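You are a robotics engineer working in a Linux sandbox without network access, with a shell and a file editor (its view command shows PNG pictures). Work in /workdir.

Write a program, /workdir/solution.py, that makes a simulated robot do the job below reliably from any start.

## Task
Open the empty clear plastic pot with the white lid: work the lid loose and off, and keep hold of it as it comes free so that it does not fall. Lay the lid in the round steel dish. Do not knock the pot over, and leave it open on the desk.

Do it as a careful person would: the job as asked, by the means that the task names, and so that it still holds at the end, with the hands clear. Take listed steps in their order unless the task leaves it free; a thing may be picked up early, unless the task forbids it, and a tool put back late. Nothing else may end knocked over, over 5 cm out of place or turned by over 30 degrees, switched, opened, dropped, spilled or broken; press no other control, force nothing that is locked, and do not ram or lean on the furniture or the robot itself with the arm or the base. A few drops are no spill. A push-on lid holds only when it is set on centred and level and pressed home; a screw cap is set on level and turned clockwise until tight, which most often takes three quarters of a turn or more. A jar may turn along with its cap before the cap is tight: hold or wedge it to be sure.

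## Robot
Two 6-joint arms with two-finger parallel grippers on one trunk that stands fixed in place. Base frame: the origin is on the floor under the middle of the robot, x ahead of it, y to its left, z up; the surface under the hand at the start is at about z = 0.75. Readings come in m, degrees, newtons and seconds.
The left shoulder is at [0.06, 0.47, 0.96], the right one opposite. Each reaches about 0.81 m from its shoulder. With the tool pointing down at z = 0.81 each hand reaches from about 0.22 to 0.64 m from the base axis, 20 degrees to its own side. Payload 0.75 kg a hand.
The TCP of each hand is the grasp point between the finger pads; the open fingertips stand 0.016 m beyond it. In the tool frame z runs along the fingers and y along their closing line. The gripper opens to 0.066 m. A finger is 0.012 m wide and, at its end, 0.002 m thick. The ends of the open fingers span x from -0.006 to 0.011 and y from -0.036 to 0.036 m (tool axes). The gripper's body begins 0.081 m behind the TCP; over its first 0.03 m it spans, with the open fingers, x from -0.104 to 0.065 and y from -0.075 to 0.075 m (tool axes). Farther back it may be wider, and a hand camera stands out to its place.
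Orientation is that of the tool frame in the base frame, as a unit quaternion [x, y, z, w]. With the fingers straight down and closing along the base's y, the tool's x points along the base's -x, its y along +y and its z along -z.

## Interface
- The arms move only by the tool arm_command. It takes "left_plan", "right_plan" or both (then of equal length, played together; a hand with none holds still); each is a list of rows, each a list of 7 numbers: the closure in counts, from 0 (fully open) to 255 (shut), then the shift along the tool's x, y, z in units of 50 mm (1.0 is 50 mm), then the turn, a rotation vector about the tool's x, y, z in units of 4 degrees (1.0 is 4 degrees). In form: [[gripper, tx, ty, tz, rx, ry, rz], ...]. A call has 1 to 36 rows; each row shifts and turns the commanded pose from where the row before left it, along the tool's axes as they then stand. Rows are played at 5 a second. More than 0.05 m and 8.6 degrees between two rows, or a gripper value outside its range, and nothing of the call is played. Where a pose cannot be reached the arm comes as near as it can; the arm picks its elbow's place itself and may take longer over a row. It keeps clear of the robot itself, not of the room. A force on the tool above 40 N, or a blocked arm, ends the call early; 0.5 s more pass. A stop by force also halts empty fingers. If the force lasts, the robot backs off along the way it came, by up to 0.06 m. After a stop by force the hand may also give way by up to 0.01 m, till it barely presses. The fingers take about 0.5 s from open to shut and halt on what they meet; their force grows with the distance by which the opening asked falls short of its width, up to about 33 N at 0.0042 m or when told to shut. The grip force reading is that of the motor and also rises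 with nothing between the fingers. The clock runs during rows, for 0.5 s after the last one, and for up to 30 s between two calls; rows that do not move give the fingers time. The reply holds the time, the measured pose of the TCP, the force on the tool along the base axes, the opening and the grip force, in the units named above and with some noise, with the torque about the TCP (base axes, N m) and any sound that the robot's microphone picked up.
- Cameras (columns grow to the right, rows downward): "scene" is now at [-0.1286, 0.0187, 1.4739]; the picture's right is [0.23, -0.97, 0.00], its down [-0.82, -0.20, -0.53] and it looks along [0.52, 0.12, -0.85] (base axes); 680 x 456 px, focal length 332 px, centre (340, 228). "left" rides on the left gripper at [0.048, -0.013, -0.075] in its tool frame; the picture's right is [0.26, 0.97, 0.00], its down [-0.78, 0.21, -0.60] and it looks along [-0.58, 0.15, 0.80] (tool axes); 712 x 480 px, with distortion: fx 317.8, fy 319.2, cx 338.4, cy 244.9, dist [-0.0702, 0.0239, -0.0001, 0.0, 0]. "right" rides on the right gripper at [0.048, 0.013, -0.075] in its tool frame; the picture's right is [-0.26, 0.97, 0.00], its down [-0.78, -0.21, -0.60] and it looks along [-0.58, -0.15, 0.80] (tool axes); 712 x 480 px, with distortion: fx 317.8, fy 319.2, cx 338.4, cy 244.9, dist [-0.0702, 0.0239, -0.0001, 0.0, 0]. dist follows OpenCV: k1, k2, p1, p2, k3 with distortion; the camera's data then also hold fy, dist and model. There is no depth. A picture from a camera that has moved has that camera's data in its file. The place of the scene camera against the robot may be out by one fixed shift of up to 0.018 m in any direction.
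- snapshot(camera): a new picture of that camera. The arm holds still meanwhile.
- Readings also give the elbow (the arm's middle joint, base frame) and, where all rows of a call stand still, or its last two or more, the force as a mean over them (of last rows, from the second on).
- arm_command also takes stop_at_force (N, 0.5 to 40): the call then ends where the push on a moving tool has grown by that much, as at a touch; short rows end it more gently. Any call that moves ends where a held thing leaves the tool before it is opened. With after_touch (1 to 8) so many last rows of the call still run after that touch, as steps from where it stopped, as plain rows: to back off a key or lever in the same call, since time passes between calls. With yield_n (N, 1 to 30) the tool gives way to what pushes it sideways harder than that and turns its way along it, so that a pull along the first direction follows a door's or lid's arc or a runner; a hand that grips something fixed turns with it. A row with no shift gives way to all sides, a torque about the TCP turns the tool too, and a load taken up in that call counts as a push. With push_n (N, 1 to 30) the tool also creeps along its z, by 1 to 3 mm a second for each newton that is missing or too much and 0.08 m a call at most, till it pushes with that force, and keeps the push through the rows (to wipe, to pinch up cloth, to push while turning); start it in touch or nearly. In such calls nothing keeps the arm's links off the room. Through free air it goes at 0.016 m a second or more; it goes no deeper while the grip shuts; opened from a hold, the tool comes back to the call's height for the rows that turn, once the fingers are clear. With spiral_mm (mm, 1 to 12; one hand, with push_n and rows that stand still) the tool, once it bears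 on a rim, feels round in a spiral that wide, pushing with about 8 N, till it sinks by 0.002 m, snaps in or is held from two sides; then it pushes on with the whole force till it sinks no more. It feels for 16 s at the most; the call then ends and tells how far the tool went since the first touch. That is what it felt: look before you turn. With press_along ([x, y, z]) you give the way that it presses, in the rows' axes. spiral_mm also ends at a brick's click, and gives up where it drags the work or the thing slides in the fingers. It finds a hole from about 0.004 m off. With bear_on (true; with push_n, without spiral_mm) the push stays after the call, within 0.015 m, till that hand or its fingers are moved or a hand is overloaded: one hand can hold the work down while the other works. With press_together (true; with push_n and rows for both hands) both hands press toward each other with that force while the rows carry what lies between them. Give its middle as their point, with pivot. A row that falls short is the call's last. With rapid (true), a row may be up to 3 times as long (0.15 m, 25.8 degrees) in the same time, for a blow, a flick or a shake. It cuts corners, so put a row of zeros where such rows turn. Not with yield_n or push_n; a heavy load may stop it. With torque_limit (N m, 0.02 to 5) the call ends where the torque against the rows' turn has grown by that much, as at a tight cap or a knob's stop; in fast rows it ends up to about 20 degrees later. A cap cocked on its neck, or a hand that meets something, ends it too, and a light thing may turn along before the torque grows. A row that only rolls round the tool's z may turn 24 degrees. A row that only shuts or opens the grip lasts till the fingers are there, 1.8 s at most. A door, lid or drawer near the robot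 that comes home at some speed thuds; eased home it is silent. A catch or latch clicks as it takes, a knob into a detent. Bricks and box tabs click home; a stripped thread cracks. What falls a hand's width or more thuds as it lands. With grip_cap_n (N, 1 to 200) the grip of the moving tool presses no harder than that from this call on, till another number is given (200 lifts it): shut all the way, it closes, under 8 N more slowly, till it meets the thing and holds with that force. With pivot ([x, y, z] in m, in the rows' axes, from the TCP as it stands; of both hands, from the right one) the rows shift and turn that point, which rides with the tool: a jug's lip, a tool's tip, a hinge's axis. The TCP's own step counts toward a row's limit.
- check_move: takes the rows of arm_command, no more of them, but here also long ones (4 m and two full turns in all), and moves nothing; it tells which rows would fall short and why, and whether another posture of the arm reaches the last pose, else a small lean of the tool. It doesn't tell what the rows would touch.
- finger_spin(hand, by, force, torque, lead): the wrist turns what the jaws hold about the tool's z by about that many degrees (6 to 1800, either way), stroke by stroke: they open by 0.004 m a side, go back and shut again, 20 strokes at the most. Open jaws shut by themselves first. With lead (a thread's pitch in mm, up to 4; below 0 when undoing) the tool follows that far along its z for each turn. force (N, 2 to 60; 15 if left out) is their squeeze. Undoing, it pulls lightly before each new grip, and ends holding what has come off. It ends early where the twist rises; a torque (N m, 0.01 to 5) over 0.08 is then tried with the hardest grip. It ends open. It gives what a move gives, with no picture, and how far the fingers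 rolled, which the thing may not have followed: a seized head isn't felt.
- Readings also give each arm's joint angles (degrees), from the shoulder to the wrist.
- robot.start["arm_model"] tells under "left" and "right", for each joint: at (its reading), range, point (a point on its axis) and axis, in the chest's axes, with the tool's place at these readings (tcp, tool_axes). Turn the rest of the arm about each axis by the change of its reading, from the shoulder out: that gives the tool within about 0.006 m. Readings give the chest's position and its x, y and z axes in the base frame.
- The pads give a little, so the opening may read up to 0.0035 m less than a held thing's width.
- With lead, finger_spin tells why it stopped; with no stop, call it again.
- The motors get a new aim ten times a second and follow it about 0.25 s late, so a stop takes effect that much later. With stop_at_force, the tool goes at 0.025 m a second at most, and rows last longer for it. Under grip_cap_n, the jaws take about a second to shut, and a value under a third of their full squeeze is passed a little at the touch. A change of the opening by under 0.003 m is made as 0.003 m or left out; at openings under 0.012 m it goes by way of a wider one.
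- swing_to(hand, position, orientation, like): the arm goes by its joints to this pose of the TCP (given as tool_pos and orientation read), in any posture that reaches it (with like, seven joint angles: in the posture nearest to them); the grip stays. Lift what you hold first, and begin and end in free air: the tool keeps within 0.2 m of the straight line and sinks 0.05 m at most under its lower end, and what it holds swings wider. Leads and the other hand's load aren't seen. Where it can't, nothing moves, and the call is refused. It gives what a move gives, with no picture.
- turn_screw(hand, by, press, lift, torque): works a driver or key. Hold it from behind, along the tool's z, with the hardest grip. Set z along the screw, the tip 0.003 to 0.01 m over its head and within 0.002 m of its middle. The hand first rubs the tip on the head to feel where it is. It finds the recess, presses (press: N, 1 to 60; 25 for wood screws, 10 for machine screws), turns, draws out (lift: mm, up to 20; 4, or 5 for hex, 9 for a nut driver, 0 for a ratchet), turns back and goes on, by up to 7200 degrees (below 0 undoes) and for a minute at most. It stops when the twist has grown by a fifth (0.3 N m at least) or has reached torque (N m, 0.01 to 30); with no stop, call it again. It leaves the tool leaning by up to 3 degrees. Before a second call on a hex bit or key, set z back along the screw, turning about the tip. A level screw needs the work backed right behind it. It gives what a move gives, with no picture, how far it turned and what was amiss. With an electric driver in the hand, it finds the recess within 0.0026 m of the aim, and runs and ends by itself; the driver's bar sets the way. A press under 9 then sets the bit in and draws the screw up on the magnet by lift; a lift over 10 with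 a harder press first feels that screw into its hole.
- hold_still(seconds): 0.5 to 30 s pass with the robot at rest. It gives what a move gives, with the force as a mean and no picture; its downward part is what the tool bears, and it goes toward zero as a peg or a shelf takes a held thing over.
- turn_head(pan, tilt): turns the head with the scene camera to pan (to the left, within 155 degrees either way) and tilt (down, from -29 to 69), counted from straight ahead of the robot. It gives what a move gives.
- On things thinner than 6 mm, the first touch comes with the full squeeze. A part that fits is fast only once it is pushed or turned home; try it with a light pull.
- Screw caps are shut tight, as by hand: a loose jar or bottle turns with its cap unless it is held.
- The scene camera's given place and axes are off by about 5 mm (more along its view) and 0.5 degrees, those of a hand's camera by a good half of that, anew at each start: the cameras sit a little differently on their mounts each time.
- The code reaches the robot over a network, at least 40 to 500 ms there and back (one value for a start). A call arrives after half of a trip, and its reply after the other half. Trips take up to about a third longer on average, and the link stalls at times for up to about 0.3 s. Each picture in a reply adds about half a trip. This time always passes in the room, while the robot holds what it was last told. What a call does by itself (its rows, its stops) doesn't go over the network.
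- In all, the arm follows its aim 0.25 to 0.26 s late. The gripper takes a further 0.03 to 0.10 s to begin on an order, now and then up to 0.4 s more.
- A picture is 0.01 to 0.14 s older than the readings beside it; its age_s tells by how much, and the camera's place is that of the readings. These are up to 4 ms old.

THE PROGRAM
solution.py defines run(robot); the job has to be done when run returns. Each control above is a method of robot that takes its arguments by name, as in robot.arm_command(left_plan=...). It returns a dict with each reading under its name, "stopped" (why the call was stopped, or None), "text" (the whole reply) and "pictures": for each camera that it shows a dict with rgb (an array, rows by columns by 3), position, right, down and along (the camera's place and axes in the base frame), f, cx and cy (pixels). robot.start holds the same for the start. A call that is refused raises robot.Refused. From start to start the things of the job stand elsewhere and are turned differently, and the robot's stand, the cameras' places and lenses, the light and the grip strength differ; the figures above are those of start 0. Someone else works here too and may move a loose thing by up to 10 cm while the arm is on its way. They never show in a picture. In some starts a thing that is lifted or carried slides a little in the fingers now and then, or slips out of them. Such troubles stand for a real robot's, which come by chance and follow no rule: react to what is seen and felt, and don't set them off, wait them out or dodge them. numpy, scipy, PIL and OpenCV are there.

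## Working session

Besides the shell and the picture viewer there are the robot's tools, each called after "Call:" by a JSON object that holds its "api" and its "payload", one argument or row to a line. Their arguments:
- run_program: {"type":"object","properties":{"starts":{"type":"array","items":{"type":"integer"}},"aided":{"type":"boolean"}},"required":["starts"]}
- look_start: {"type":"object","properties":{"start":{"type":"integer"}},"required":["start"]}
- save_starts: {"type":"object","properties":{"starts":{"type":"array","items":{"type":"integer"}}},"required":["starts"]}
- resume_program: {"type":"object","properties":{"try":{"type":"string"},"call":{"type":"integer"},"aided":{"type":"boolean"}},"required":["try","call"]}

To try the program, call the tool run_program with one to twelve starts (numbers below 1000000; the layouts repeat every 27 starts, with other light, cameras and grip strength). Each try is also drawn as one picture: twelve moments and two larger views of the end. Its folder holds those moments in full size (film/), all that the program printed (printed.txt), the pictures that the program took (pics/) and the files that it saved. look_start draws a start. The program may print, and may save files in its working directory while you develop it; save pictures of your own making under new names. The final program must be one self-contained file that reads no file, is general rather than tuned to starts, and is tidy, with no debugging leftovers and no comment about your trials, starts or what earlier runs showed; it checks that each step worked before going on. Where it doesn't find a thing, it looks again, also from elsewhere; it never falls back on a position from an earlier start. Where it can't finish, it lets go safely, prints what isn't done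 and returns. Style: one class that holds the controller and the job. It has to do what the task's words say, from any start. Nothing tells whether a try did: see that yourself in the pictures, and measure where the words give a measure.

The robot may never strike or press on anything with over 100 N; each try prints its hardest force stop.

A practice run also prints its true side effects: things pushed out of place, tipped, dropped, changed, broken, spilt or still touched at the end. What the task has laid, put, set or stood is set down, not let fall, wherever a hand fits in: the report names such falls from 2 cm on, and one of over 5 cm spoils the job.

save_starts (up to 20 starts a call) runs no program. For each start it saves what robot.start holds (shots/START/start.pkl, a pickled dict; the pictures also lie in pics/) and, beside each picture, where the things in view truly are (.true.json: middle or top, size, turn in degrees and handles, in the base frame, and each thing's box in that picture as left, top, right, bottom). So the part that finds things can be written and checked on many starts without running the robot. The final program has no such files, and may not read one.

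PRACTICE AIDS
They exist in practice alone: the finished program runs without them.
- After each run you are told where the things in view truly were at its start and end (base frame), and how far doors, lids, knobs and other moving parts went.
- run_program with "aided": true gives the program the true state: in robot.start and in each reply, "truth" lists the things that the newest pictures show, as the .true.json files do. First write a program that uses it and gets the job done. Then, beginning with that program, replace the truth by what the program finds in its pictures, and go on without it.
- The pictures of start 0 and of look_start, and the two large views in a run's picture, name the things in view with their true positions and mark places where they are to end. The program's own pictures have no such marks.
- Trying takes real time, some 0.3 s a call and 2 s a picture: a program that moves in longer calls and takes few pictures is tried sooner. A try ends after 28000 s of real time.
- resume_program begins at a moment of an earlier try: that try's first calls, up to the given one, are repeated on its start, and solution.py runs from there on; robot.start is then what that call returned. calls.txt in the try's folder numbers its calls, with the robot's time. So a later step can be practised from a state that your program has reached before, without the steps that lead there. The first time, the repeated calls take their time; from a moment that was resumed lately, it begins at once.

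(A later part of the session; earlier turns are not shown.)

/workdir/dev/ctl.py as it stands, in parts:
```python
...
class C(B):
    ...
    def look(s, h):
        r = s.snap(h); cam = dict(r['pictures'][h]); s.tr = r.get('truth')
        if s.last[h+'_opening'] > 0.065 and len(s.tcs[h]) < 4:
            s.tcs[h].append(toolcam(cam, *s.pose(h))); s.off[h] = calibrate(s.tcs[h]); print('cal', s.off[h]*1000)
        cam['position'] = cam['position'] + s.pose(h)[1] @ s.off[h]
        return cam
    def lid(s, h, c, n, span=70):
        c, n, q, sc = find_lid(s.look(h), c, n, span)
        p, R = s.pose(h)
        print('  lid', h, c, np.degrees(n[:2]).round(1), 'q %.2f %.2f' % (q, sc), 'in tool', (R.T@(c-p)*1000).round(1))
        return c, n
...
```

View /tmp/a.png

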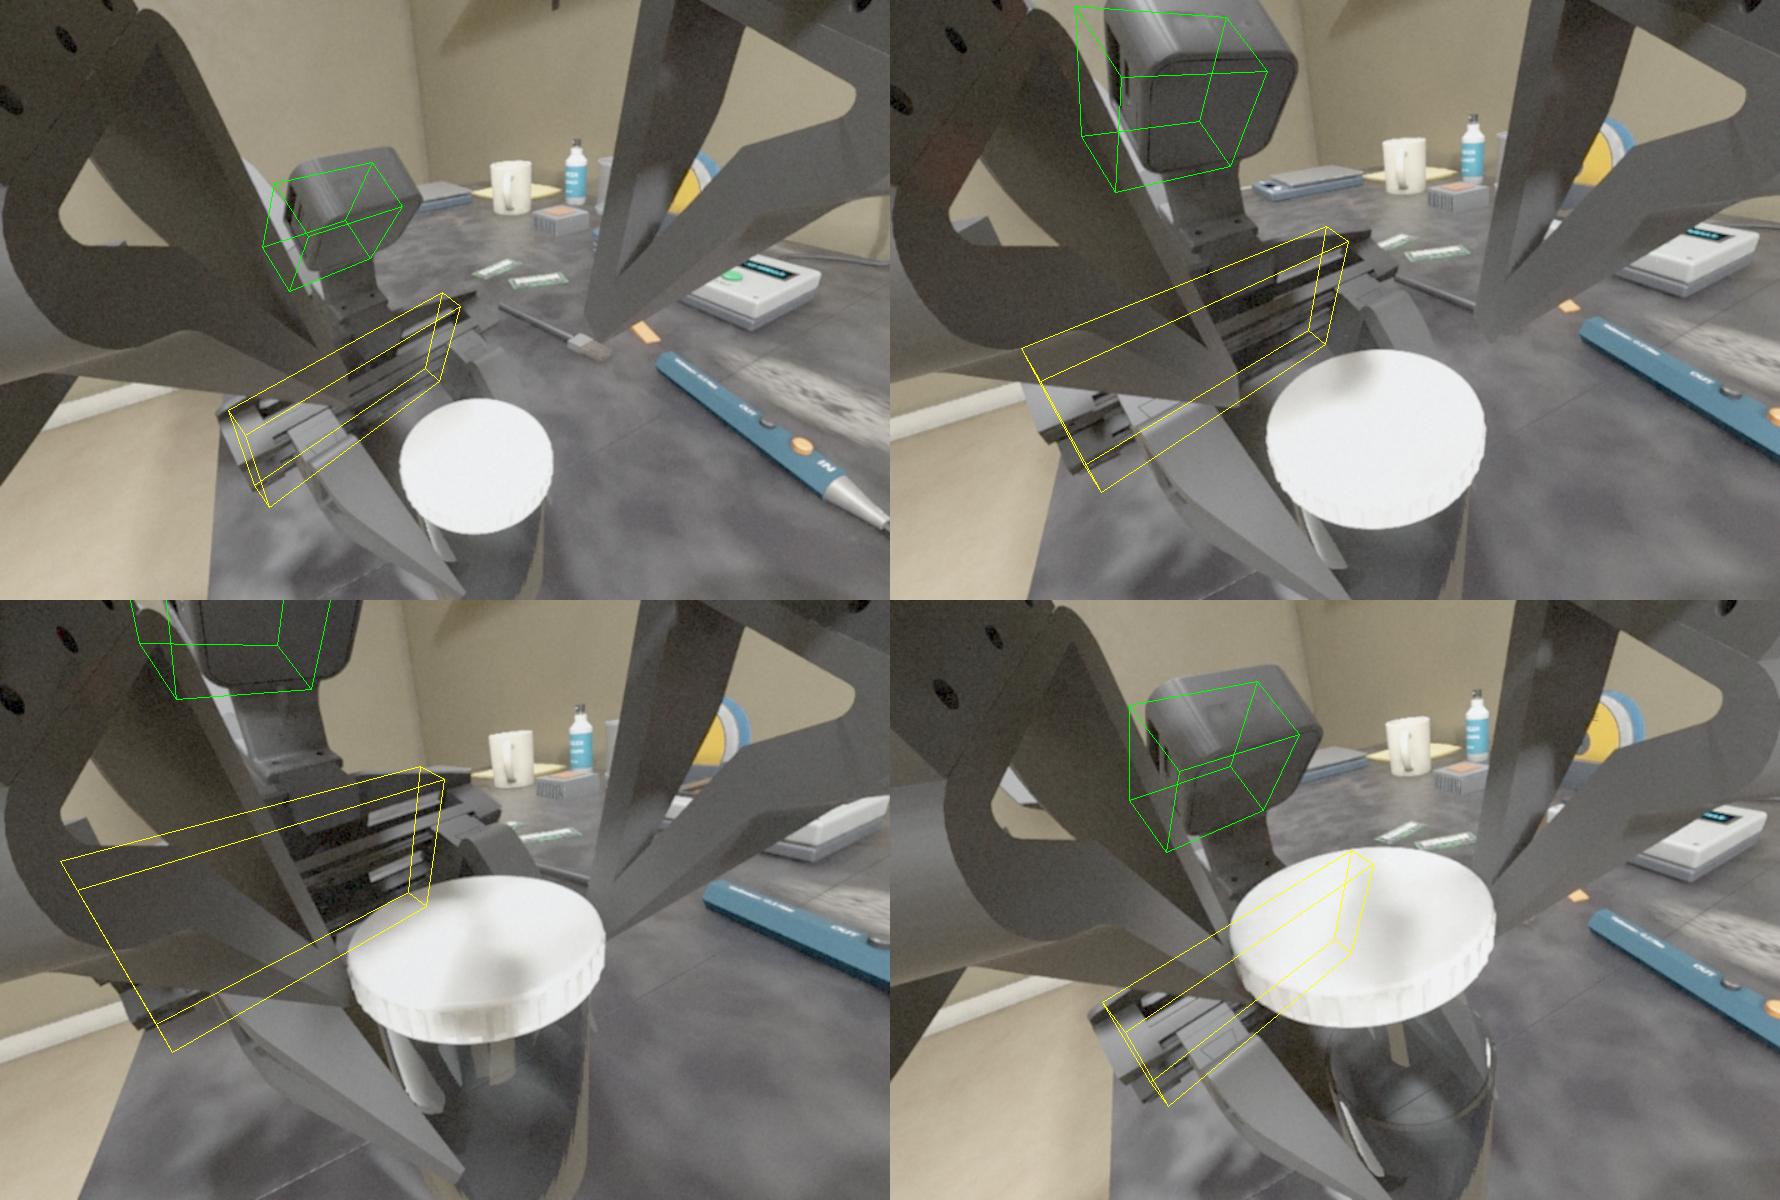

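```bash
cd /workdir; cat > dev/main.py <<'EOF'
"""Take the white push-on lid off the clear pot and lay it in the steel dish.

The left hand holds the pot from the side and, if need be, brings it within reach of
the right hand. That hand comes from the opposite side, works the lid off and lays it
in the dish. The pot then goes back to its place. The scene camera tells roughly where
things are; each hand closes in by its own camera.
"""
import cv2
import numpy as np
from scipy.ndimage import gaussian_filter1d, map_coordinates
from scipy.optimize import least_squares
from scipy.spatial.transform import Rotation

# The things (m).
DESK_Z = 0.75
LID_RADIUS, LID_HEIGHT = 0.0305, 0.009
LID_ON_POT_Z = DESK_Z + 0.0805
LID_ON_DESK_Z = DESK_Z + LID_HEIGHT / 2
DISH_RADIUS, DISH_HEIGHT = 0.0735, 0.042

# The arms (m, degrees). Joints: waist, shoulder, elbow, forearm roll, wrist, tool roll.
UP = np.array([0.0, 0.0, 1.0])
SIDE = {"left": -1.0, "right": 1.0}
SHOULDER = {"left": np.array([0.06, 0.47, 0.96]), "right": np.array([0.06, -0.47, 0.96])}
UPPER_ARM, ELBOW_OFFSET, FOREARM, HAND = 0.3, 0.0596, 0.3, 0.1995
WRIST_TO_TOOL = np.array([[0.0, 0.0, 1.0], [0.0, 1.0, 0.0], [-1.0, 0.0, 0.0]])
# Reading less command of the first three joints while their angles fall, and rise.
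USUAL_LAG = np.array([[0.2, 2.0, 0.6], [-0.2, -0.3, -0.4]])
LAG_SPREAD = np.array([0.6, 2.0, 1.5])
# Outline of the open finger on the +y side, as its camera sees it (tool frame).
FINGER = np.array([[-0.0186, 0.0376, -0.030], [-0.0019, 0.0328, 0.0159],
                   [0.0082, 0.0332, 0.0168], [0.0130, 0.0465, -0.010]])

# The grips.
OPEN, SHUT = 0, 255
SQUEEZE = 20.0
POT_PITCH, LID_PITCH = 25.0, 58.0
POT_GRIP_DEPTH = 0.037
LID_IN_TOOL = np.array([0.001, 0.0, 0.006])
CARRY_HEIGHT = 0.012
PARK = {"left": ((0.42, 0.34, 0.98), -60.0, POT_PITCH),
        "right": ((0.36, -0.30, 1.03), 50.0, LID_PITCH)}


# ---------------------------------------------------------------- geometry

def norm(v):
    return np.linalg.norm(v, axis=-1)


def unit(v):
    return v / np.maximum(norm(v), 1e-12)[..., None]


def grid(*axes):
    return np.stack(np.meshgrid(*axes, indexing="ij"), -1).reshape(-1, len(axes))


def steps(half_width, step):
    count = round(half_width / step)
    return np.arange(-count, count + 1) * step


def euler(order, angles):
    return Rotation.from_euler(order, angles, degrees=True).as_matrix()


def turn(rotation_vector):
    return Rotation.from_rotvec(rotation_vector).as_matrix()


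def heading(yaw):
    return np.array([np.cos(np.radians(yaw)), np.sin(np.radians(yaw)), 0.0])


def bearing(v):
    return np.degrees(np.arctan2(v[1], v[0]))


def tool_axes(yaw, pitch, up=UP):
    """Tool axes that point along yaw and pitch down, with the closing line square to up."""
    return turn(np.cross(UP, up)) @ euler("ZY", [yaw, pitch]) @ WRIST_TO_TOOL


def forward(hand, q):
    side = SIDE[hand]
    upper = euler("ZY", [side * q[0], q[1]])
    fore = euler("ZY", [side * q[0], q[1] + q[2] - 90])
    axes = fore @ euler("XYX", [side * q[3], q[4], side * q[5]]) @ WRIST_TO_TOOL
    wrist = SHOULDER[hand] + upper @ [ELBOW_OFFSET, 0, UPPER_ARM] + fore[:, 0] * FOREARM
    return wrist + axes[:, 2] * HAND, axes


def inverse(hand, position, axes, bend):
    """Joint angles for a pose, with the wrist bent to the side that bend's sign tells."""
    side, upper = SIDE[hand], np.hypot(UPPER_ARM, ELBOW_OFFSET)
    wrist = position - axes[:, 2] * HAND - SHOULDER[hand]
    span = min(norm(wrist), upper + FOREARM - 1e-4)
    rise = np.degrees(np.arcsin(unit(wrist)[2]))
    above = np.degrees(np.arccos((upper**2 + span**2 - FOREARM**2) / (2 * upper * span)))
    below = np.degrees(np.arccos((FOREARM**2 + span**2 - upper**2) / (2 * FOREARM * span)))
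    shoulder = 90 - rise - above - np.degrees(np.arctan2(ELBOW_OFFSET, UPPER_ARM))
    rest = euler("ZY", [bearing(wrist), below - rise]).T @ axes @ WRIST_TO_TOOL.T
    roll, pitch, spin = Rotation.from_matrix(rest).as_euler("XYX", degrees=True)
    if bend < 0:
        roll, pitch, spin = roll % 360 - 180, -pitch, spin % 360 - 180
    return np.array([side * bearing(wrist), shoulder, below - rise + 90 - shoulder,
                     side * roll, pitch, side * spin])


def stretch(hand, position, axes):
    """How far the wrist is from the shoulder at a pose."""
    return norm(position - axes[:, 2] * HAND - SHOULDER[hand])


def pot_hand_room(pot, yaw, dish):
    """Least gap between the dish and the pot with the left hand round it."""
    ahead, aside = heading(yaw), heading(yaw + 90)
    parts = ((0, 0, 0.03), (0.01, 0.035, 0.01), (0.01, -0.035, 0.01), (-0.045, 0.055, 0.02),
             (-0.045, -0.055, 0.02), (-0.09, 0.055, 0.02), (-0.09, -0.055, 0.02))
    gaps = [norm((pot + a * ahead + b * aside - dish)[..., :2]) - r for a, b, r in parts]
    return np.min(gaps, axis=0) - DISH_RADIUS


def plan_opening(lid, dish):
    """The left hand's yaw at the pot, where to open it, and both hands' yaws there."""
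    def reach_cost(position, yaw):
        span = stretch("left", position - POT_GRIP_DEPTH * UP, tool_axes(yaw, POT_PITCH))
        return 100 * (np.maximum(span - 0.56, 0) + np.maximum(0.25 - span, 0))

    def crowding(position, yaw):
        return 30 * np.maximum(0.03 - pot_hand_room(position, yaw, dish), 0)

    easy = bearing(lid - SHOULDER["left"]) - 30
    pick = min(easy + steps(40, 5), key=lambda yaw: (
        reach_cost(lid, yaw) + crowding(lid, yaw) + crowding(lid - 0.06 * heading(yaw), yaw)
        + 0.001 * abs(yaw - easy)))
    spots = lid + grid(np.arange(0, -0.31, -0.01), steps(0.4, 0.01), [0.0])
    spots = spots[spots[:, 0] >= min(lid[0], dish[0], 0.41)]
    way = norm(spots - lid)
    options = []
    for left in np.arange(-105.0, -54.0, 5.0):
        shared = way + 0.05 * (way > 0) + reach_cost(spots, left) + 0.001 * abs(left + 85)
        shared += np.max([crowding(lid + (spots - lid) * t, pick + (left - pick) * t)
                          for t in np.linspace(0.2, 1, 5)], axis=0)
        for pitch in (LID_PITCH, LID_PITCH - 8, LID_PITCH - 16):
            span = stretch("right", spots, tool_axes(left + 170, pitch))
            cost = shared + 100 * np.maximum(span - 0.56, 0) + 0.015 * (LID_PITCH - pitch)
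            best = cost.argmin()
            options.append((cost[best], spots[best], left, pitch))
    _, spot, left, pitch = min(options, key=lambda option: option[0])
    return (pick if norm(spot - lid) > 0 else left), spot, left, left + 170, pitch


# ---------------------------------------------------------------- pictures

def moved_camera(camera, shift, rotation):
    turned = {key: rotation @ camera[key] for key in ("right", "down", "along")}
    return {**camera, **turned, "position": rotation @ camera["position"] + shift}


def project(camera, points):
    rel = points - camera["position"]
    depth = np.maximum(rel @ camera["along"], 1e-3)
    x, y = rel @ camera["right"] / depth, rel @ camera["down"] / depth
    k1, k2, p1, p2, k3 = camera.get("dist", np.zeros(5))
    r2 = x * x + y * y
    radial = 1 + r2 * (k1 + r2 * (k2 + r2 * k3))
    u = x * radial + 2 * p1 * x * y + p2 * (r2 + 2 * x * x)
    v = y * radial + p1 * (r2 + 2 * y * y) + 2 * p2 * x * y
    return np.stack([camera["cx"] + camera["f"] * u,
                     camera["cy"] + camera.get("fy", camera["f"]) * v], -1)


def sample(image, pixels):
    return map_coordinates(image, [pixels[..., 1], pixels[..., 0]], order=1, mode="nearest")


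def in_view(image, pixels):
    return np.all((pixels > 3) & (pixels < np.array(image.shape[1::-1]) - 4), axis=-1)


def brightness(rgb, blur):
    return cv2.GaussianBlur(rgb.astype(np.float32), (0, 0), blur).mean(2)


def whiteness(rgb, blur):
    smooth = cv2.GaussianBlur(rgb.astype(np.float32), (0, 0), blur)
    return np.maximum(smooth.min(2) - 0.5 * np.ptp(smooth, axis=2), 0)


def normals(tangents):
    return unit(tangents)[..., ::-1] * [-1, 1]


def circle(radius, count):
    angles = np.arange(count) * 2 * np.pi / count
    return radius * np.column_stack([np.cos(angles), np.sin(angles), np.zeros(count)])


def mount_error(mount, pictures):
    """The shift of a hand camera that lays the fingers' outline on their edges."""
    points, runs = [], []
    for corners in (FINGER, FINGER * [1, -1, 1]):
        for a, b, count in zip(corners, corners[1:], (20, 8, 16)):
            points.extend(a + (b - a) * np.linspace(0.12, 0.88, count)[:, None])
            runs.extend([b - a] * count)
    points, runs = np.array(points), np.array(runs)
    across = normals(project(mount, points + 0.01 * runs) - project(mount, points))
    images = [np.sqrt(brightness(rgb, 1.0) + 5) for rgb in pictures]
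    best = np.zeros(3)
    for width, step, gap in ((0.008, 0.001, 2.5), (0.001, 0.0002, 1.3)):
        shifts = best + grid(*[steps(width, step)] * 3)
        pixels = project(mount, points - shifts[:, None])
        edges = [sample(im, pixels + gap * across) - sample(im, pixels - gap * across)
                 for im in images]
        best = shifts[np.tanh(np.abs(edges) / 1.5).mean((0, 2)).argmax()]
    return best


def lid_outline(camera, centre, up, count=24):
    """Points round the lid's lit part as the camera sees it, and the outline's run there."""
    eye = camera["position"] - centre
    near = eye - (eye @ up) * up
    limit = np.arccos(min(LID_RADIUS / max(norm(near), 1e-6), 0.99))
    near = unit(near)
    aside = np.cross(up, near)
    part, side = (np.arange(count) + 0.5) / count, np.array([-1 / 3, 0, 1 / 3])
    from_above = eye @ up > LID_HEIGHT / 2
    top = limit + part * (2 * np.pi - 2 * limit if from_above else -2 * limit)
    sizes = [count, 3, count, 3]
    angle = np.concatenate([limit * (2 * part - 1), [limit] * 3, top, [-limit] * 3])[:, None]
    level = np.concatenate([[-0.5] * count, side, [0.5] * count, -side])[:, None]
    onward = np.repeat([1, 0, 1 if from_above else -1, 0], sizes)[:, None]
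    upward = np.repeat([0, 1, 0, -1], sizes)[:, None]
    rim = LID_RADIUS * (np.cos(angle) * near + np.sin(angle) * aside)
    run = onward * (np.cos(angle) * aside - np.sin(angle) * near) + upward * up
    points = centre + rim + level * LID_HEIGHT * up
    pixels = project(camera, points)
    return pixels, normals(project(camera, points + 1e-4 * run) - pixels)


def search_lid(camera, guess, up, doubt):
    """The place within about doubt of guess where the lid's outline shows best."""
    image = np.log(whiteness(camera["rgb"], 1.5) + 25)
    sight = guess - camera["position"]
    plane = np.array([camera["right"], camera["down"]])
    shifts = grid(*[steps(min(doubt / norm(sight) * camera["f"], 120), 3.0)] * 2)
    options = []
    for scale in np.exp(steps(min(doubt / norm(sight), 0.3), 0.04)):
        centre = camera["position"] + sight * scale
        pixels, outward = lid_outline(camera, centre, up)
        pixels = pixels + shifts[:, None]
        contrast = sample(image, pixels - 4 * outward) - sample(image, pixels + 4 * outward)
        score = (np.clip(contrast, -0.5, 0.7) * in_view(image, pixels)).mean(1)
        options.append((score.max(), centre, shifts[score.argmax()]))
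    _, centre, shift = max(options, key=lambda option: option[0])
    aim = project(camera, centre) + shift
    size = (centre - camera["position"]) @ camera["along"] / camera["f"]
    for _ in range(3):
        centre = centre + (aim - project(camera, centre)) @ plane * size
    return centre


def fit_lid(camera, centre, up):
    """The lid's middle and axis from its edges, and the share of the outline that fits."""
    image = whiteness(camera["rgb"], 0.8)
    aside = unit(np.cross(up, camera["along"]))
    leans = np.array([aside, np.cross(up, aside)])

    def pose(x):
        return centre + x[:3] * 1e-3, unit(up + np.radians(x[3:]) @ leans)

    def misses(x):
        return ((lid_outline(camera, *pose(x), 48)[0] - edges) * outward).sum(1)

    x = np.zeros(5)
    for reach in (9, 6, 4, 3):
        pixels, outward = lid_outline(camera, *pose(x), 48)
        offsets = steps(reach + 2, 0.25)
        profile = sample(image, pixels[:, None] + outward[:, None] * offsets[:, None])
        fall = -4 * gaussian_filter1d(profile, 3, order=1, axis=1)[:, 8:-8]
        edges = pixels + outward * offsets[8 + fall.argmax(1)][:, None]
        weight = np.clip(fall.max(1) / 8, 0, 1) * in_view(image, pixels)
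        x = least_squares(lambda x: np.append(weight * misses(x), 0.2 * x[3:]), x,
                          loss="cauchy", f_scale=reach / 4, max_nfev=30).x
    return (*pose(x), np.mean((np.abs(misses(x)) < 1.5) & (weight > 0.5)))


def spot_lid(camera, places):
    """Of these places, the one most like a plain white disc of the lid's size; its score."""
    image = np.log(whiteness(camera["rgb"], 0.7) + 20)

    def ring(radius):
        return sample(image, project(camera, places[:, None] + circle(radius, 20)))

    inner = ring(LID_RADIUS - 0.006)
    face = np.hstack([inner, ring(LID_RADIUS / 2), ring(LID_RADIUS / 6)])
    contrast = np.clip(inner - ring(LID_RADIUS + 0.007), -0.5, 0.7)
    blotches = np.abs(face - np.median(face, axis=1, keepdims=True))
    score = contrast.mean(1) - blotches.mean(1)
    return places[score.argmax()], score.max()


def spot_dish(camera, places, hidden=None):
    """Of these places, the one most like the middle of the dish's bright rim; its score."""
    image = np.log(brightness(camera["rgb"], 0.8) + 15)
    inner, outer = (project(camera, places[:, None] + circle(DISH_RADIUS + gap, 60))
                    for gap in (-0.004, 0.004))
    seen = in_view(image, inner) & in_view(image, outer)
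    if hidden is not None:
        seen &= sample(hidden, inner) + sample(hidden, outer) == 0
    contrast = np.tanh((sample(image, inner) - sample(image, outer)) / 0.6)
    score = (contrast * seen).sum(1) / np.maximum(seen.sum(1), 30)
    return places[score.argmax()], score.max()
EOF
cat > /tmp/t.py <<'EOF'
exec(open('dev/main.py').read())
import pickle,json,time
np.set_printoptions(precision=3,suppress=True,linewidth=200)
for i in range(27):
    cam=pickle.load(open(f'shots/{i}/start.pkl','rb'))['pictures']['scene']
    T={}
    for c in ['scene','left','right']:
        for th in json.load(open(f'shots/{i}/pics/000_{c}.true.json'))['things']: T[th['name']]=th
    L=np.array(T['bud pot lid']['centre']);D=np.array(T['steel parts dish']['centre'])
    A=grid(np.arange(.2,.72,.004),np.arange(-.4,.46,.004),[0.])
    t=time.time()
    l,sl=spot_lid(cam,A+UP*LID_ON_POT_Z); d,sd=spot_dish(cam,A+UP*.792); t=time.time()-t
    _,sl2=spot_lid(cam,A[norm(A[:,:2]-l[:2])>.04]+UP*LID_ON_POT_Z); _,sd2=spot_dish(cam,A[norm(A[:,:2]-d[:2])>.04]+UP*.792)
    pl=plan_opening(L,D)
    print(i,((l-L)[:2]*1000).round(),'%.2f %.2f'%(sl,sl2),((d-D)[:2]*1000).round(),'%.2f %.2f'%(sd,sd2),round(t,1),L[:2],D[:2],'pick %.0f'%pl[0],pl[1][:2],*pl[2:],'%.3f'%norm(pl[1]-L))
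EOF
python3 /tmp/t.py
```

```text
0 [14. 12.] 0.68 0.25 [8. 8.] 0.40 0.26 0.9 [0.434 0.16 ] [ 0.396 -0.06 ] pick -70 [0.404 0.08 ] -85.0 85.0 58.0 0.085
1 [0. 6.] 0.70 0.31 [-5.  6.] 0.61 0.25 0.7 [0.424 0.022] [ 0.477 -0.154] pick -85 [0.424 0.022] -85.0 85.0 58.0 0.000
2 [19.  4.] 0.61 0.25 [14.  2.] 0.34 0.25 0.6 [0.497 0.164] [ 0.482 -0.018] pick -65 [0.417 0.104] -90.0 80.0 50.0 0.100
3 [3. 6.] 0.70 0.36 [ 4. 10.] 0.35 0.26 0.9 [0.405 0.09 ] [ 0.364 -0.09 ] pick -95 [0.405 0.09 ] -95.0 75.0 58.0 0.000
4 [26.  0.] 0.63 0.25 [24.  3.] 0.35 0.28 0.6 [0.454 0.116] [ 0.464 -0.091] pick -72 [0.424 0.066] -85.0 85.0 58.0 0.058
5 [23.  1.] 0.67 0.28 [25.  3.] 0.30 0.24 0.6 [0.429 0.119] [ 0.487 -0.103] pick -74 [0.419 0.069] -85.0 85.0 58.0 0.051
6 [19.  1.] 0.67 0.27 [-257.  -59.] 0.31 0.29 0.8 [0.545 0.143] [ 0.529 -0.061] pick -64 [0.445 0.053] -90.0 80.0 58.0 0.135
7 [26.  6.] 0.66 0.28 [26. 10.] 0.36 0.26 0.7 [0.43  0.062] [ 0.354 -0.086] pick -90 [0.43  0.062] -90.0 80.0 58.0 0.000
8 [13. 20.] 0.68 0.32 [ 186. -263.] 0.35 0.35 0.6 [0.331 0.176] [ 0.434 -0.045] pick -77 [0.331 0.126] -85.0 85.0 58.0 0.050
9 [15.  2.] 0.69 0.33 [ 5. -4.] 0.43 0.31 0.8 [0.521 0.23 ] [ 0.539 -0.044] pick -58 [0.421 0.08 ] -95.0 75.0 58.0 0.180
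10 [25. -4.] 0.67 0.33 [21.  0.] 0.35 0.31 0.6 [0.451 0.032] [ 0.407 -0.172] pick -85 [0.451 0.032] -85.0 85.0 58.0 0.000
11 [15.  7.] 0.69 0.33 [16.  8.] 0.44 0.25 0.7 [ 0.489 -0.015] [ 0.484 -0.164] pick -85 [ 0.489 -0.015] -85.0 85.0 58.0 0.000
12 [15.  0.] 0.69 0.42 [ 9. -3.] 0.43 0.26 0.8 [0.361 0.132] [ 0.371 -0.093] pick -78 [0.361 0.112] -90.0 80.0 58.0 0.020
13 [5. 2.] 0.69 0.25 [2. 0.] 0.42 0.25 0.6 [0.363 0.134] [0.422 0.   ] pick -85 [0.363 0.134] -85.0 85.0 50.0 0.000
14 [ 7. -8.] 0.68 0.26 [ 1. -8.] 0.38 0.31 0.6 [0.513 0.148] [ 0.479 -0.152] pick -65 [0.433 0.058] -85.0 85.0 58.0 0.120
15 [28. 15.] 0.67 0.33 [-129.  -50.] 0.35 0.33 0.7 [0.416 0.133] [ 0.409 -0.114] pick -73 [0.416 0.083] -95.0 75.0 58.0 0.050
16 [3. 7.] 0.68 0.24 [-2.  7.] 0.50 0.26 0.7 [0.433 0.197] [ 0.37  -0.103] pick -66 [0.383 0.097] -85.0 85.0 58.0 0.112
17 [21.  4.] 0.68 0.25 [19.  4.] 0.34 0.29 0.6 [0.475 0.188] [ 0.477 -0.096] pick -64 [0.415 0.078] -90.0 80.0 58.0 0.125
18 [21.  7.] 0.66 0.29 [22.  9.] 0.33 0.27 0.7 [0.503 0.105] [ 0.478 -0.137] pick -69 [0.463 0.045] -95.0 75.0 58.0 0.072
19 [3. 3.] 0.69 0.31 [3. 1.] 0.41 0.33 0.6 [0.361 0.209] [ 0.373 -0.037] pick -71 [0.361 0.119] -95.0 75.0 58.0 0.090
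20 [20.  5.] 0.68 0.34 [15.  5.] 0.51 0.29 0.6 [0.568 0.243] [ 0.429 -0.045] pick -54 [0.438 0.093] -95.0 75.0 50.0 0.198
21 [ 3. -4.] 0.67 0.25 [-2. -5.] 0.52 0.26 0.6 [0.409 0.184] [ 0.462 -0.087] pick -69 [0.409 0.084] -90.0 80.0 58.0 0.100
22 [11.  1.] 0.69 0.24 [8. 5.] 0.35 0.28 0.6 [0.513 0.147] [ 0.464 -0.033] pick -65 [0.433 0.097] -95.0 75.0 50.0 0.094
23 [-2. -4.] 0.67 0.28 [-3. -7.] 0.54 0.29 0.6 [0.522 0.036] [ 0.439 -0.141] pick -73 [0.502 0.006] -95.0 75.0 58.0 0.036
24 [8. 7.] 0.63 0.25 [5. 1.] 0.47 0.26 0.6 [0.344 0.205] [ 0.403 -0.141] pick -73 [0.344 0.125] -90.0 80.0 58.0 0.080
25 [12.  8.] 0.69 0.31 [10. 12.] 0.38 0.25 0.8 [0.436 0.052] [ 0.458 -0.12 ] pick -85 [0.436 0.052] -85.0 85.0 58.0 0.000
26 [17. -7.] 0.69 0.29 [ 10. -10.] 0.33 0.28 0.7 [0.495 0.091] [ 0.394 -0.082] pick -71 [0.455 0.051] -95.0 75.0 58.0 0.057
```

```bash
cd /workdir && ls . dev runs && cat dev/main.py
```

```text
.:
dev
pics
runs
shots
solution.py
start0

dev:
ctl.py
e1.py
e2.py
e3.py
e4.py
e5.py
lib.py
main.py
mont.py
nom.pkl
vis.py

runs:
003_start0
004_start1
005_start1
006_start1
007_start23
007_start5
008_start1
"""Take the white push-on lid off the clear pot and lay it in the steel dish.

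The left hand holds the pot from the side and, if need be, brings it within reach of
the right hand. That hand comes from the opposite side, works the lid off and lays it
in the dish. The pot then goes back to its place. The scene camera tells roughly where
things are; each hand closes in by its own camera.
"""
import cv2
import numpy as np
from scipy.ndimage import gaussian_filter1d, map_coordinates
from scipy.optimize import least_squares
from scipy.spatial.transform import Rotation

# The things (m).
DESK_Z = 0.75
LID_RADIUS, LID_HEIGHT = 0.0305, 0.009
LID_ON_POT_Z = DESK_Z + 0.0805
LID_ON_DESK_Z = DESK_Z + LID_HEIGHT / 2
DISH_RADIUS, DISH_HEIGHT = 0.0735, 0.042

# The arms (m, degrees). Joints: waist, shoulder, elbow, forearm roll, wrist, tool roll.
UP = np.array([0.0, 0.0, 1.0])
SIDE = {"left": -1.0, "right": 1.0}
SHOULDER = {"left": np.array([0.06, 0.47, 0.96]), "right": np.array([0.06, -0.47, 0.96])}
UPPER_ARM, ELBOW_OFFSET, FOREARM, HAND = 0.3, 0.0596, 0.3, 0.1995
WRIST_TO_TOOL = np.array([[0.0, 0.0, 1.0], [0.0, 1.0, 0.0], [-1.0, 0.0, 0.0]])
# Reading less command of the first three joints while their angles fall, and rise.
USUAL_LAG = np.array([[0.2, 2.0, 0.6], [-0.2, -0.3, -0.4]])
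LAG_SPREAD = np.array([0.6, 2.0, 1.5])
# Outline of the open finger on the +y side, as its camera sees it (tool frame).
FINGER = np.array([[-0.0186, 0.0376, -0.030], [-0.0019, 0.0328, 0.0159],
                   [0.0082, 0.0332, 0.0168], [0.0130, 0.0465, -0.010]])

# The grips.
OPEN, SHUT = 0, 255
SQUEEZE = 20.0
POT_PITCH, LID_PITCH = 25.0, 58.0
POT_GRIP_DEPTH = 0.037
LID_IN_TOOL = np.array([0.001, 0.0, 0.006])
CARRY_HEIGHT = 0.012
PARK = {"left": ((0.42, 0.34, 0.98), -60.0, POT_PITCH),
        "right": ((0.36, -0.30, 1.03), 50.0, LID_PITCH)}


# ---------------------------------------------------------------- geometry

def norm(v):
    return np.linalg.norm(v, axis=-1)


def unit(v):
    return v / np.maximum(norm(v), 1e-12)[..., None]


def grid(*axes):
    return np.stack(np.meshgrid(*axes, indexing="ij"), -1).reshape(-1, len(axes))


def steps(half_width, step):
    count = round(half_width / step)
    return np.arange(-count, count + 1) * step


def euler(order, angles):
    return Rotation.from_euler(order, angles, degrees=True).as_matrix()


def turn(rotation_vector):
    return Rotation.from_rotvec(rotation_vector).as_matrix()


def heading(yaw):
    return np.array([np.cos(np.radians(yaw)), np.sin(np.radians(yaw)), 0.0])


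def bearing(v):
    return np.degrees(np.arctan2(v[1], v[0]))


def tool_axes(yaw, pitch, up=UP):
    """Tool axes that point along yaw and pitch down, with the closing line square to up."""
    return turn(np.cross(UP, up)) @ euler("ZY", [yaw, pitch]) @ WRIST_TO_TOOL


def forward(hand, q):
    side = SIDE[hand]
    upper = euler("ZY", [side * q[0], q[1]])
    fore = euler("ZY", [side * q[0], q[1] + q[2] - 90])
    axes = fore @ euler("XYX", [side * q[3], q[4], side * q[5]]) @ WRIST_TO_TOOL
    wrist = SHOULDER[hand] + upper @ [ELBOW_OFFSET, 0, UPPER_ARM] + fore[:, 0] * FOREARM
    return wrist + axes[:, 2] * HAND, axes


def inverse(hand, position, axes, bend):
    """Joint angles for a pose, with the wrist bent to the side that bend's sign tells."""
    side, upper = SIDE[hand], np.hypot(UPPER_ARM, ELBOW_OFFSET)
    wrist = position - axes[:, 2] * HAND - SHOULDER[hand]
    span = min(norm(wrist), upper + FOREARM - 1e-4)
    rise = np.degrees(np.arcsin(unit(wrist)[2]))
    above = np.degrees(np.arccos((upper**2 + span**2 - FOREARM**2) / (2 * upper * span)))
    below = np.degrees(np.arccos((FOREARM**2 + span**2 - upper**2) / (2 * FOREARM * span)))
    shoulder = 90 - rise - above - np.degrees(np.arctan2(ELBOW_OFFSET, UPPER_ARM))
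    rest = euler("ZY", [bearing(wrist), below - rise]).T @ axes @ WRIST_TO_TOOL.T
    roll, pitch, spin = Rotation.from_matrix(rest).as_euler("XYX", degrees=True)
    if bend < 0:
        roll, pitch, spin = roll % 360 - 180, -pitch, spin % 360 - 180
    return np.array([side * bearing(wrist), shoulder, below - rise + 90 - shoulder,
                     side * roll, pitch, side * spin])


def stretch(hand, position, axes):
    """How far the wrist is from the shoulder at a pose."""
    return norm(position - axes[:, 2] * HAND - SHOULDER[hand])


def pot_hand_room(pot, yaw, dish):
    """Least gap between the dish and the pot with the left hand round it."""
    ahead, aside = heading(yaw), heading(yaw + 90)
    parts = ((0, 0, 0.03), (0.01, 0.035, 0.01), (0.01, -0.035, 0.01), (-0.045, 0.055, 0.02),
             (-0.045, -0.055, 0.02), (-0.09, 0.055, 0.02), (-0.09, -0.055, 0.02))
    gaps = [norm((pot + a * ahead + b * aside - dish)[..., :2]) - r for a, b, r in parts]
    return np.min(gaps, axis=0) - DISH_RADIUS


def plan_opening(lid, dish):
    """The left hand's yaw at the pot, where to open it, and both hands' yaws there."""
    def reach_cost(position, yaw):
        span = stretch("left", position - POT_GRIP_DEPTH * UP, tool_axes(yaw, POT_PITCH))
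        return 100 * (np.maximum(span - 0.56, 0) + np.maximum(0.25 - span, 0))

    def crowding(position, yaw):
        return 30 * np.maximum(0.03 - pot_hand_room(position, yaw, dish), 0)

    easy = bearing(lid - SHOULDER["left"]) - 30
    pick = min(easy + steps(40, 5), key=lambda yaw: (
        reach_cost(lid, yaw) + crowding(lid, yaw) + crowding(lid - 0.06 * heading(yaw), yaw)
        + 0.001 * abs(yaw - easy)))
    spots = lid + grid(np.arange(0, -0.31, -0.01), steps(0.4, 0.01), [0.0])
    spots = spots[spots[:, 0] >= min(lid[0], dish[0], 0.41)]
    way = norm(spots - lid)
    options = []
    for left in np.arange(-105.0, -54.0, 5.0):
        shared = way + 0.05 * (way > 0) + reach_cost(spots, left) + 0.001 * abs(left + 85)
        shared += np.max([crowding(lid + (spots - lid) * t, pick + (left - pick) * t)
                          for t in np.linspace(0.2, 1, 5)], axis=0)
        for pitch in (LID_PITCH, LID_PITCH - 8, LID_PITCH - 16):
            span = stretch("right", spots, tool_axes(left + 170, pitch))
            cost = shared + 100 * np.maximum(span - 0.56, 0) + 0.015 * (LID_PITCH - pitch)
            best = cost.argmin()
            options.append((cost[best], spots[best], left, pitch))
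    _, spot, left, pitch = min(options, key=lambda option: option[0])
    return (pick if norm(spot - lid) > 0 else left), spot, left, left + 170, pitch


# ---------------------------------------------------------------- pictures

def moved_camera(camera, shift, rotation):
    turned = {key: rotation @ camera[key] for key in ("right", "down", "along")}
    return {**camera, **turned, "position": rotation @ camera["position"] + shift}


def project(camera, points):
    rel = points - camera["position"]
    depth = np.maximum(rel @ camera["along"], 1e-3)
    x, y = rel @ camera["right"] / depth, rel @ camera["down"] / depth
    k1, k2, p1, p2, k3 = camera.get("dist", np.zeros(5))
    r2 = x * x + y * y
    radial = 1 + r2 * (k1 + r2 * (k2 + r2 * k3))
    u = x * radial + 2 * p1 * x * y + p2 * (r2 + 2 * x * x)
    v = y * radial + p1 * (r2 + 2 * y * y) + 2 * p2 * x * y
    return np.stack([camera["cx"] + camera["f"] * u,
                     camera["cy"] + camera.get("fy", camera["f"]) * v], -1)


def sample(image, pixels):
    return map_coordinates(image, [pixels[..., 1], pixels[..., 0]], order=1, mode="nearest")


def in_view(image, pixels):
    return np.all((pixels > 3) & (pixels < np.array(image.shape[1::-1]) - 4), axis=-1)


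def brightness(rgb, blur):
    return cv2.GaussianBlur(rgb.astype(np.float32), (0, 0), blur).mean(2)


def whiteness(rgb, blur):
    smooth = cv2.GaussianBlur(rgb.astype(np.float32), (0, 0), blur)
    return np.maximum(smooth.min(2) - 0.5 * np.ptp(smooth, axis=2), 0)


def normals(tangents):
    return unit(tangents)[..., ::-1] * [-1, 1]


def circle(radius, count):
    angles = np.arange(count) * 2 * np.pi / count
    return radius * np.column_stack([np.cos(angles), np.sin(angles), np.zeros(count)])


def mount_error(mount, pictures):
    """The shift of a hand camera that lays the fingers' outline on their edges."""
    points, runs = [], []
    for corners in (FINGER, FINGER * [1, -1, 1]):
        for a, b, count in zip(corners, corners[1:], (20, 8, 16)):
            points.extend(a + (b - a) * np.linspace(0.12, 0.88, count)[:, None])
            runs.extend([b - a] * count)
    points, runs = np.array(points), np.array(runs)
    across = normals(project(mount, points + 0.01 * runs) - project(mount, points))
    images = [np.sqrt(brightness(rgb, 1.0) + 5) for rgb in pictures]
    best = np.zeros(3)
    for width, step, gap in ((0.008, 0.001, 2.5), (0.001, 0.0002, 1.3)):
        shifts = best + grid(*[steps(width, step)] * 3)
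        pixels = project(mount, points - shifts[:, None])
        edges = [sample(im, pixels + gap * across) - sample(im, pixels - gap * across)
                 for im in images]
        best = shifts[np.tanh(np.abs(edges) / 1.5).mean((0, 2)).argmax()]
    return best


def lid_outline(camera, centre, up, count=24):
    """Points round the lid's lit part as the camera sees it, and the outline's run there."""
    eye = camera["position"] - centre
    near = eye - (eye @ up) * up
    limit = np.arccos(min(LID_RADIUS / max(norm(near), 1e-6), 0.99))
    near = unit(near)
    aside = np.cross(up, near)
    part, side = (np.arange(count) + 0.5) / count, np.array([-1 / 3, 0, 1 / 3])
    from_above = eye @ up > LID_HEIGHT / 2
    top = limit + part * (2 * np.pi - 2 * limit if from_above else -2 * limit)
    sizes = [count, 3, count, 3]
    angle = np.concatenate([limit * (2 * part - 1), [limit] * 3, top, [-limit] * 3])[:, None]
    level = np.concatenate([[-0.5] * count, side, [0.5] * count, -side])[:, None]
    onward = np.repeat([1, 0, 1 if from_above else -1, 0], sizes)[:, None]
    upward = np.repeat([0, 1, 0, -1], sizes)[:, None]
    rim = LID_RADIUS * (np.cos(angle) * near + np.sin(angle) * aside)
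    run = onward * (np.cos(angle) * aside - np.sin(angle) * near) + upward * up
    points = centre + rim + level * LID_HEIGHT * up
    pixels = project(camera, points)
    return pixels, normals(project(camera, points + 1e-4 * run) - pixels)


def search_lid(camera, guess, up, doubt):
    """The place within about doubt of guess where the lid's outline shows best."""
    image = np.log(whiteness(camera["rgb"], 1.5) + 25)
    sight = guess - camera["position"]
    plane = np.array([camera["right"], camera["down"]])
    shifts = grid(*[steps(min(doubt / norm(sight) * camera["f"], 120), 3.0)] * 2)
    options = []
    for scale in np.exp(steps(min(doubt / norm(sight), 0.3), 0.04)):
        centre = camera["position"] + sight * scale
        pixels, outward = lid_outline(camera, centre, up)
        pixels = pixels + shifts[:, None]
        contrast = sample(image, pixels - 4 * outward) - sample(image, pixels + 4 * outward)
        score = (np.clip(contrast, -0.5, 0.7) * in_view(image, pixels)).mean(1)
        options.append((score.max(), centre, shifts[score.argmax()]))
    _, centre, shift = max(options, key=lambda option: option[0])
    aim = project(camera, centre) + shift
    size = (centre - camera["position"]) @ camera["along"] / camera["f"]
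    for _ in range(3):
        centre = centre + (aim - project(camera, centre)) @ plane * size
    return centre


def fit_lid(camera, centre, up):
    """The lid's middle and axis from its edges, and the share of the outline that fits."""
    image = whiteness(camera["rgb"], 0.8)
    aside = unit(np.cross(up, camera["along"]))
    leans = np.array([aside, np.cross(up, aside)])

    def pose(x):
        return centre + x[:3] * 1e-3, unit(up + np.radians(x[3:]) @ leans)

    def misses(x):
        return ((lid_outline(camera, *pose(x), 48)[0] - edges) * outward).sum(1)

    x = np.zeros(5)
    for reach in (9, 6, 4, 3):
        pixels, outward = lid_outline(camera, *pose(x), 48)
        offsets = steps(reach + 2, 0.25)
        profile = sample(image, pixels[:, None] + outward[:, None] * offsets[:, None])
        fall = -4 * gaussian_filter1d(profile, 3, order=1, axis=1)[:, 8:-8]
        edges = pixels + outward * offsets[8 + fall.argmax(1)][:, None]
        weight = np.clip(fall.max(1) / 8, 0, 1) * in_view(image, pixels)
        x = least_squares(lambda x: np.append(weight * misses(x), 0.2 * x[3:]), x,
                          loss="cauchy", f_scale=reach / 4, max_nfev=30).x
    return (*pose(x), np.mean((np.abs(misses(x)) < 1.5) & (weight > 0.5)))


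def spot_lid(camera, places):
    """Of these places, the one most like a plain white disc of the lid's size; its score."""
    image = np.log(whiteness(camera["rgb"], 0.7) + 20)

    def ring(radius):
        return sample(image, project(camera, places[:, None] + circle(radius, 20)))

    inner = ring(LID_RADIUS - 0.006)
    face = np.hstack([inner, ring(LID_RADIUS / 2), ring(LID_RADIUS / 6)])
    contrast = np.clip(inner - ring(LID_RADIUS + 0.007), -0.5, 0.7)
    blotches = np.abs(face - np.median(face, axis=1, keepdims=True))
    score = contrast.mean(1) - blotches.mean(1)
    return places[score.argmax()], score.max()


def spot_dish(camera, places, hidden=None):
    """Of these places, the one most like the middle of the dish's bright rim; its score."""
    image = np.log(brightness(camera["rgb"], 0.8) + 15)
    inner, outer = (project(camera, places[:, None] + circle(DISH_RADIUS + gap, 60))
                    for gap in (-0.004, 0.004))
    seen = in_view(image, inner) & in_view(image, outer)
    if hidden is not None:
        seen &= sample(hidden, inner) + sample(hidden, outer) == 0
    contrast = np.tanh((sample(image, inner) - sample(image, outer)) / 0.6)
    score = (contrast * seen).sum(1) / np.maximum(seen.sum(1), 30)
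    return places[score.argmax()], score.max()
```

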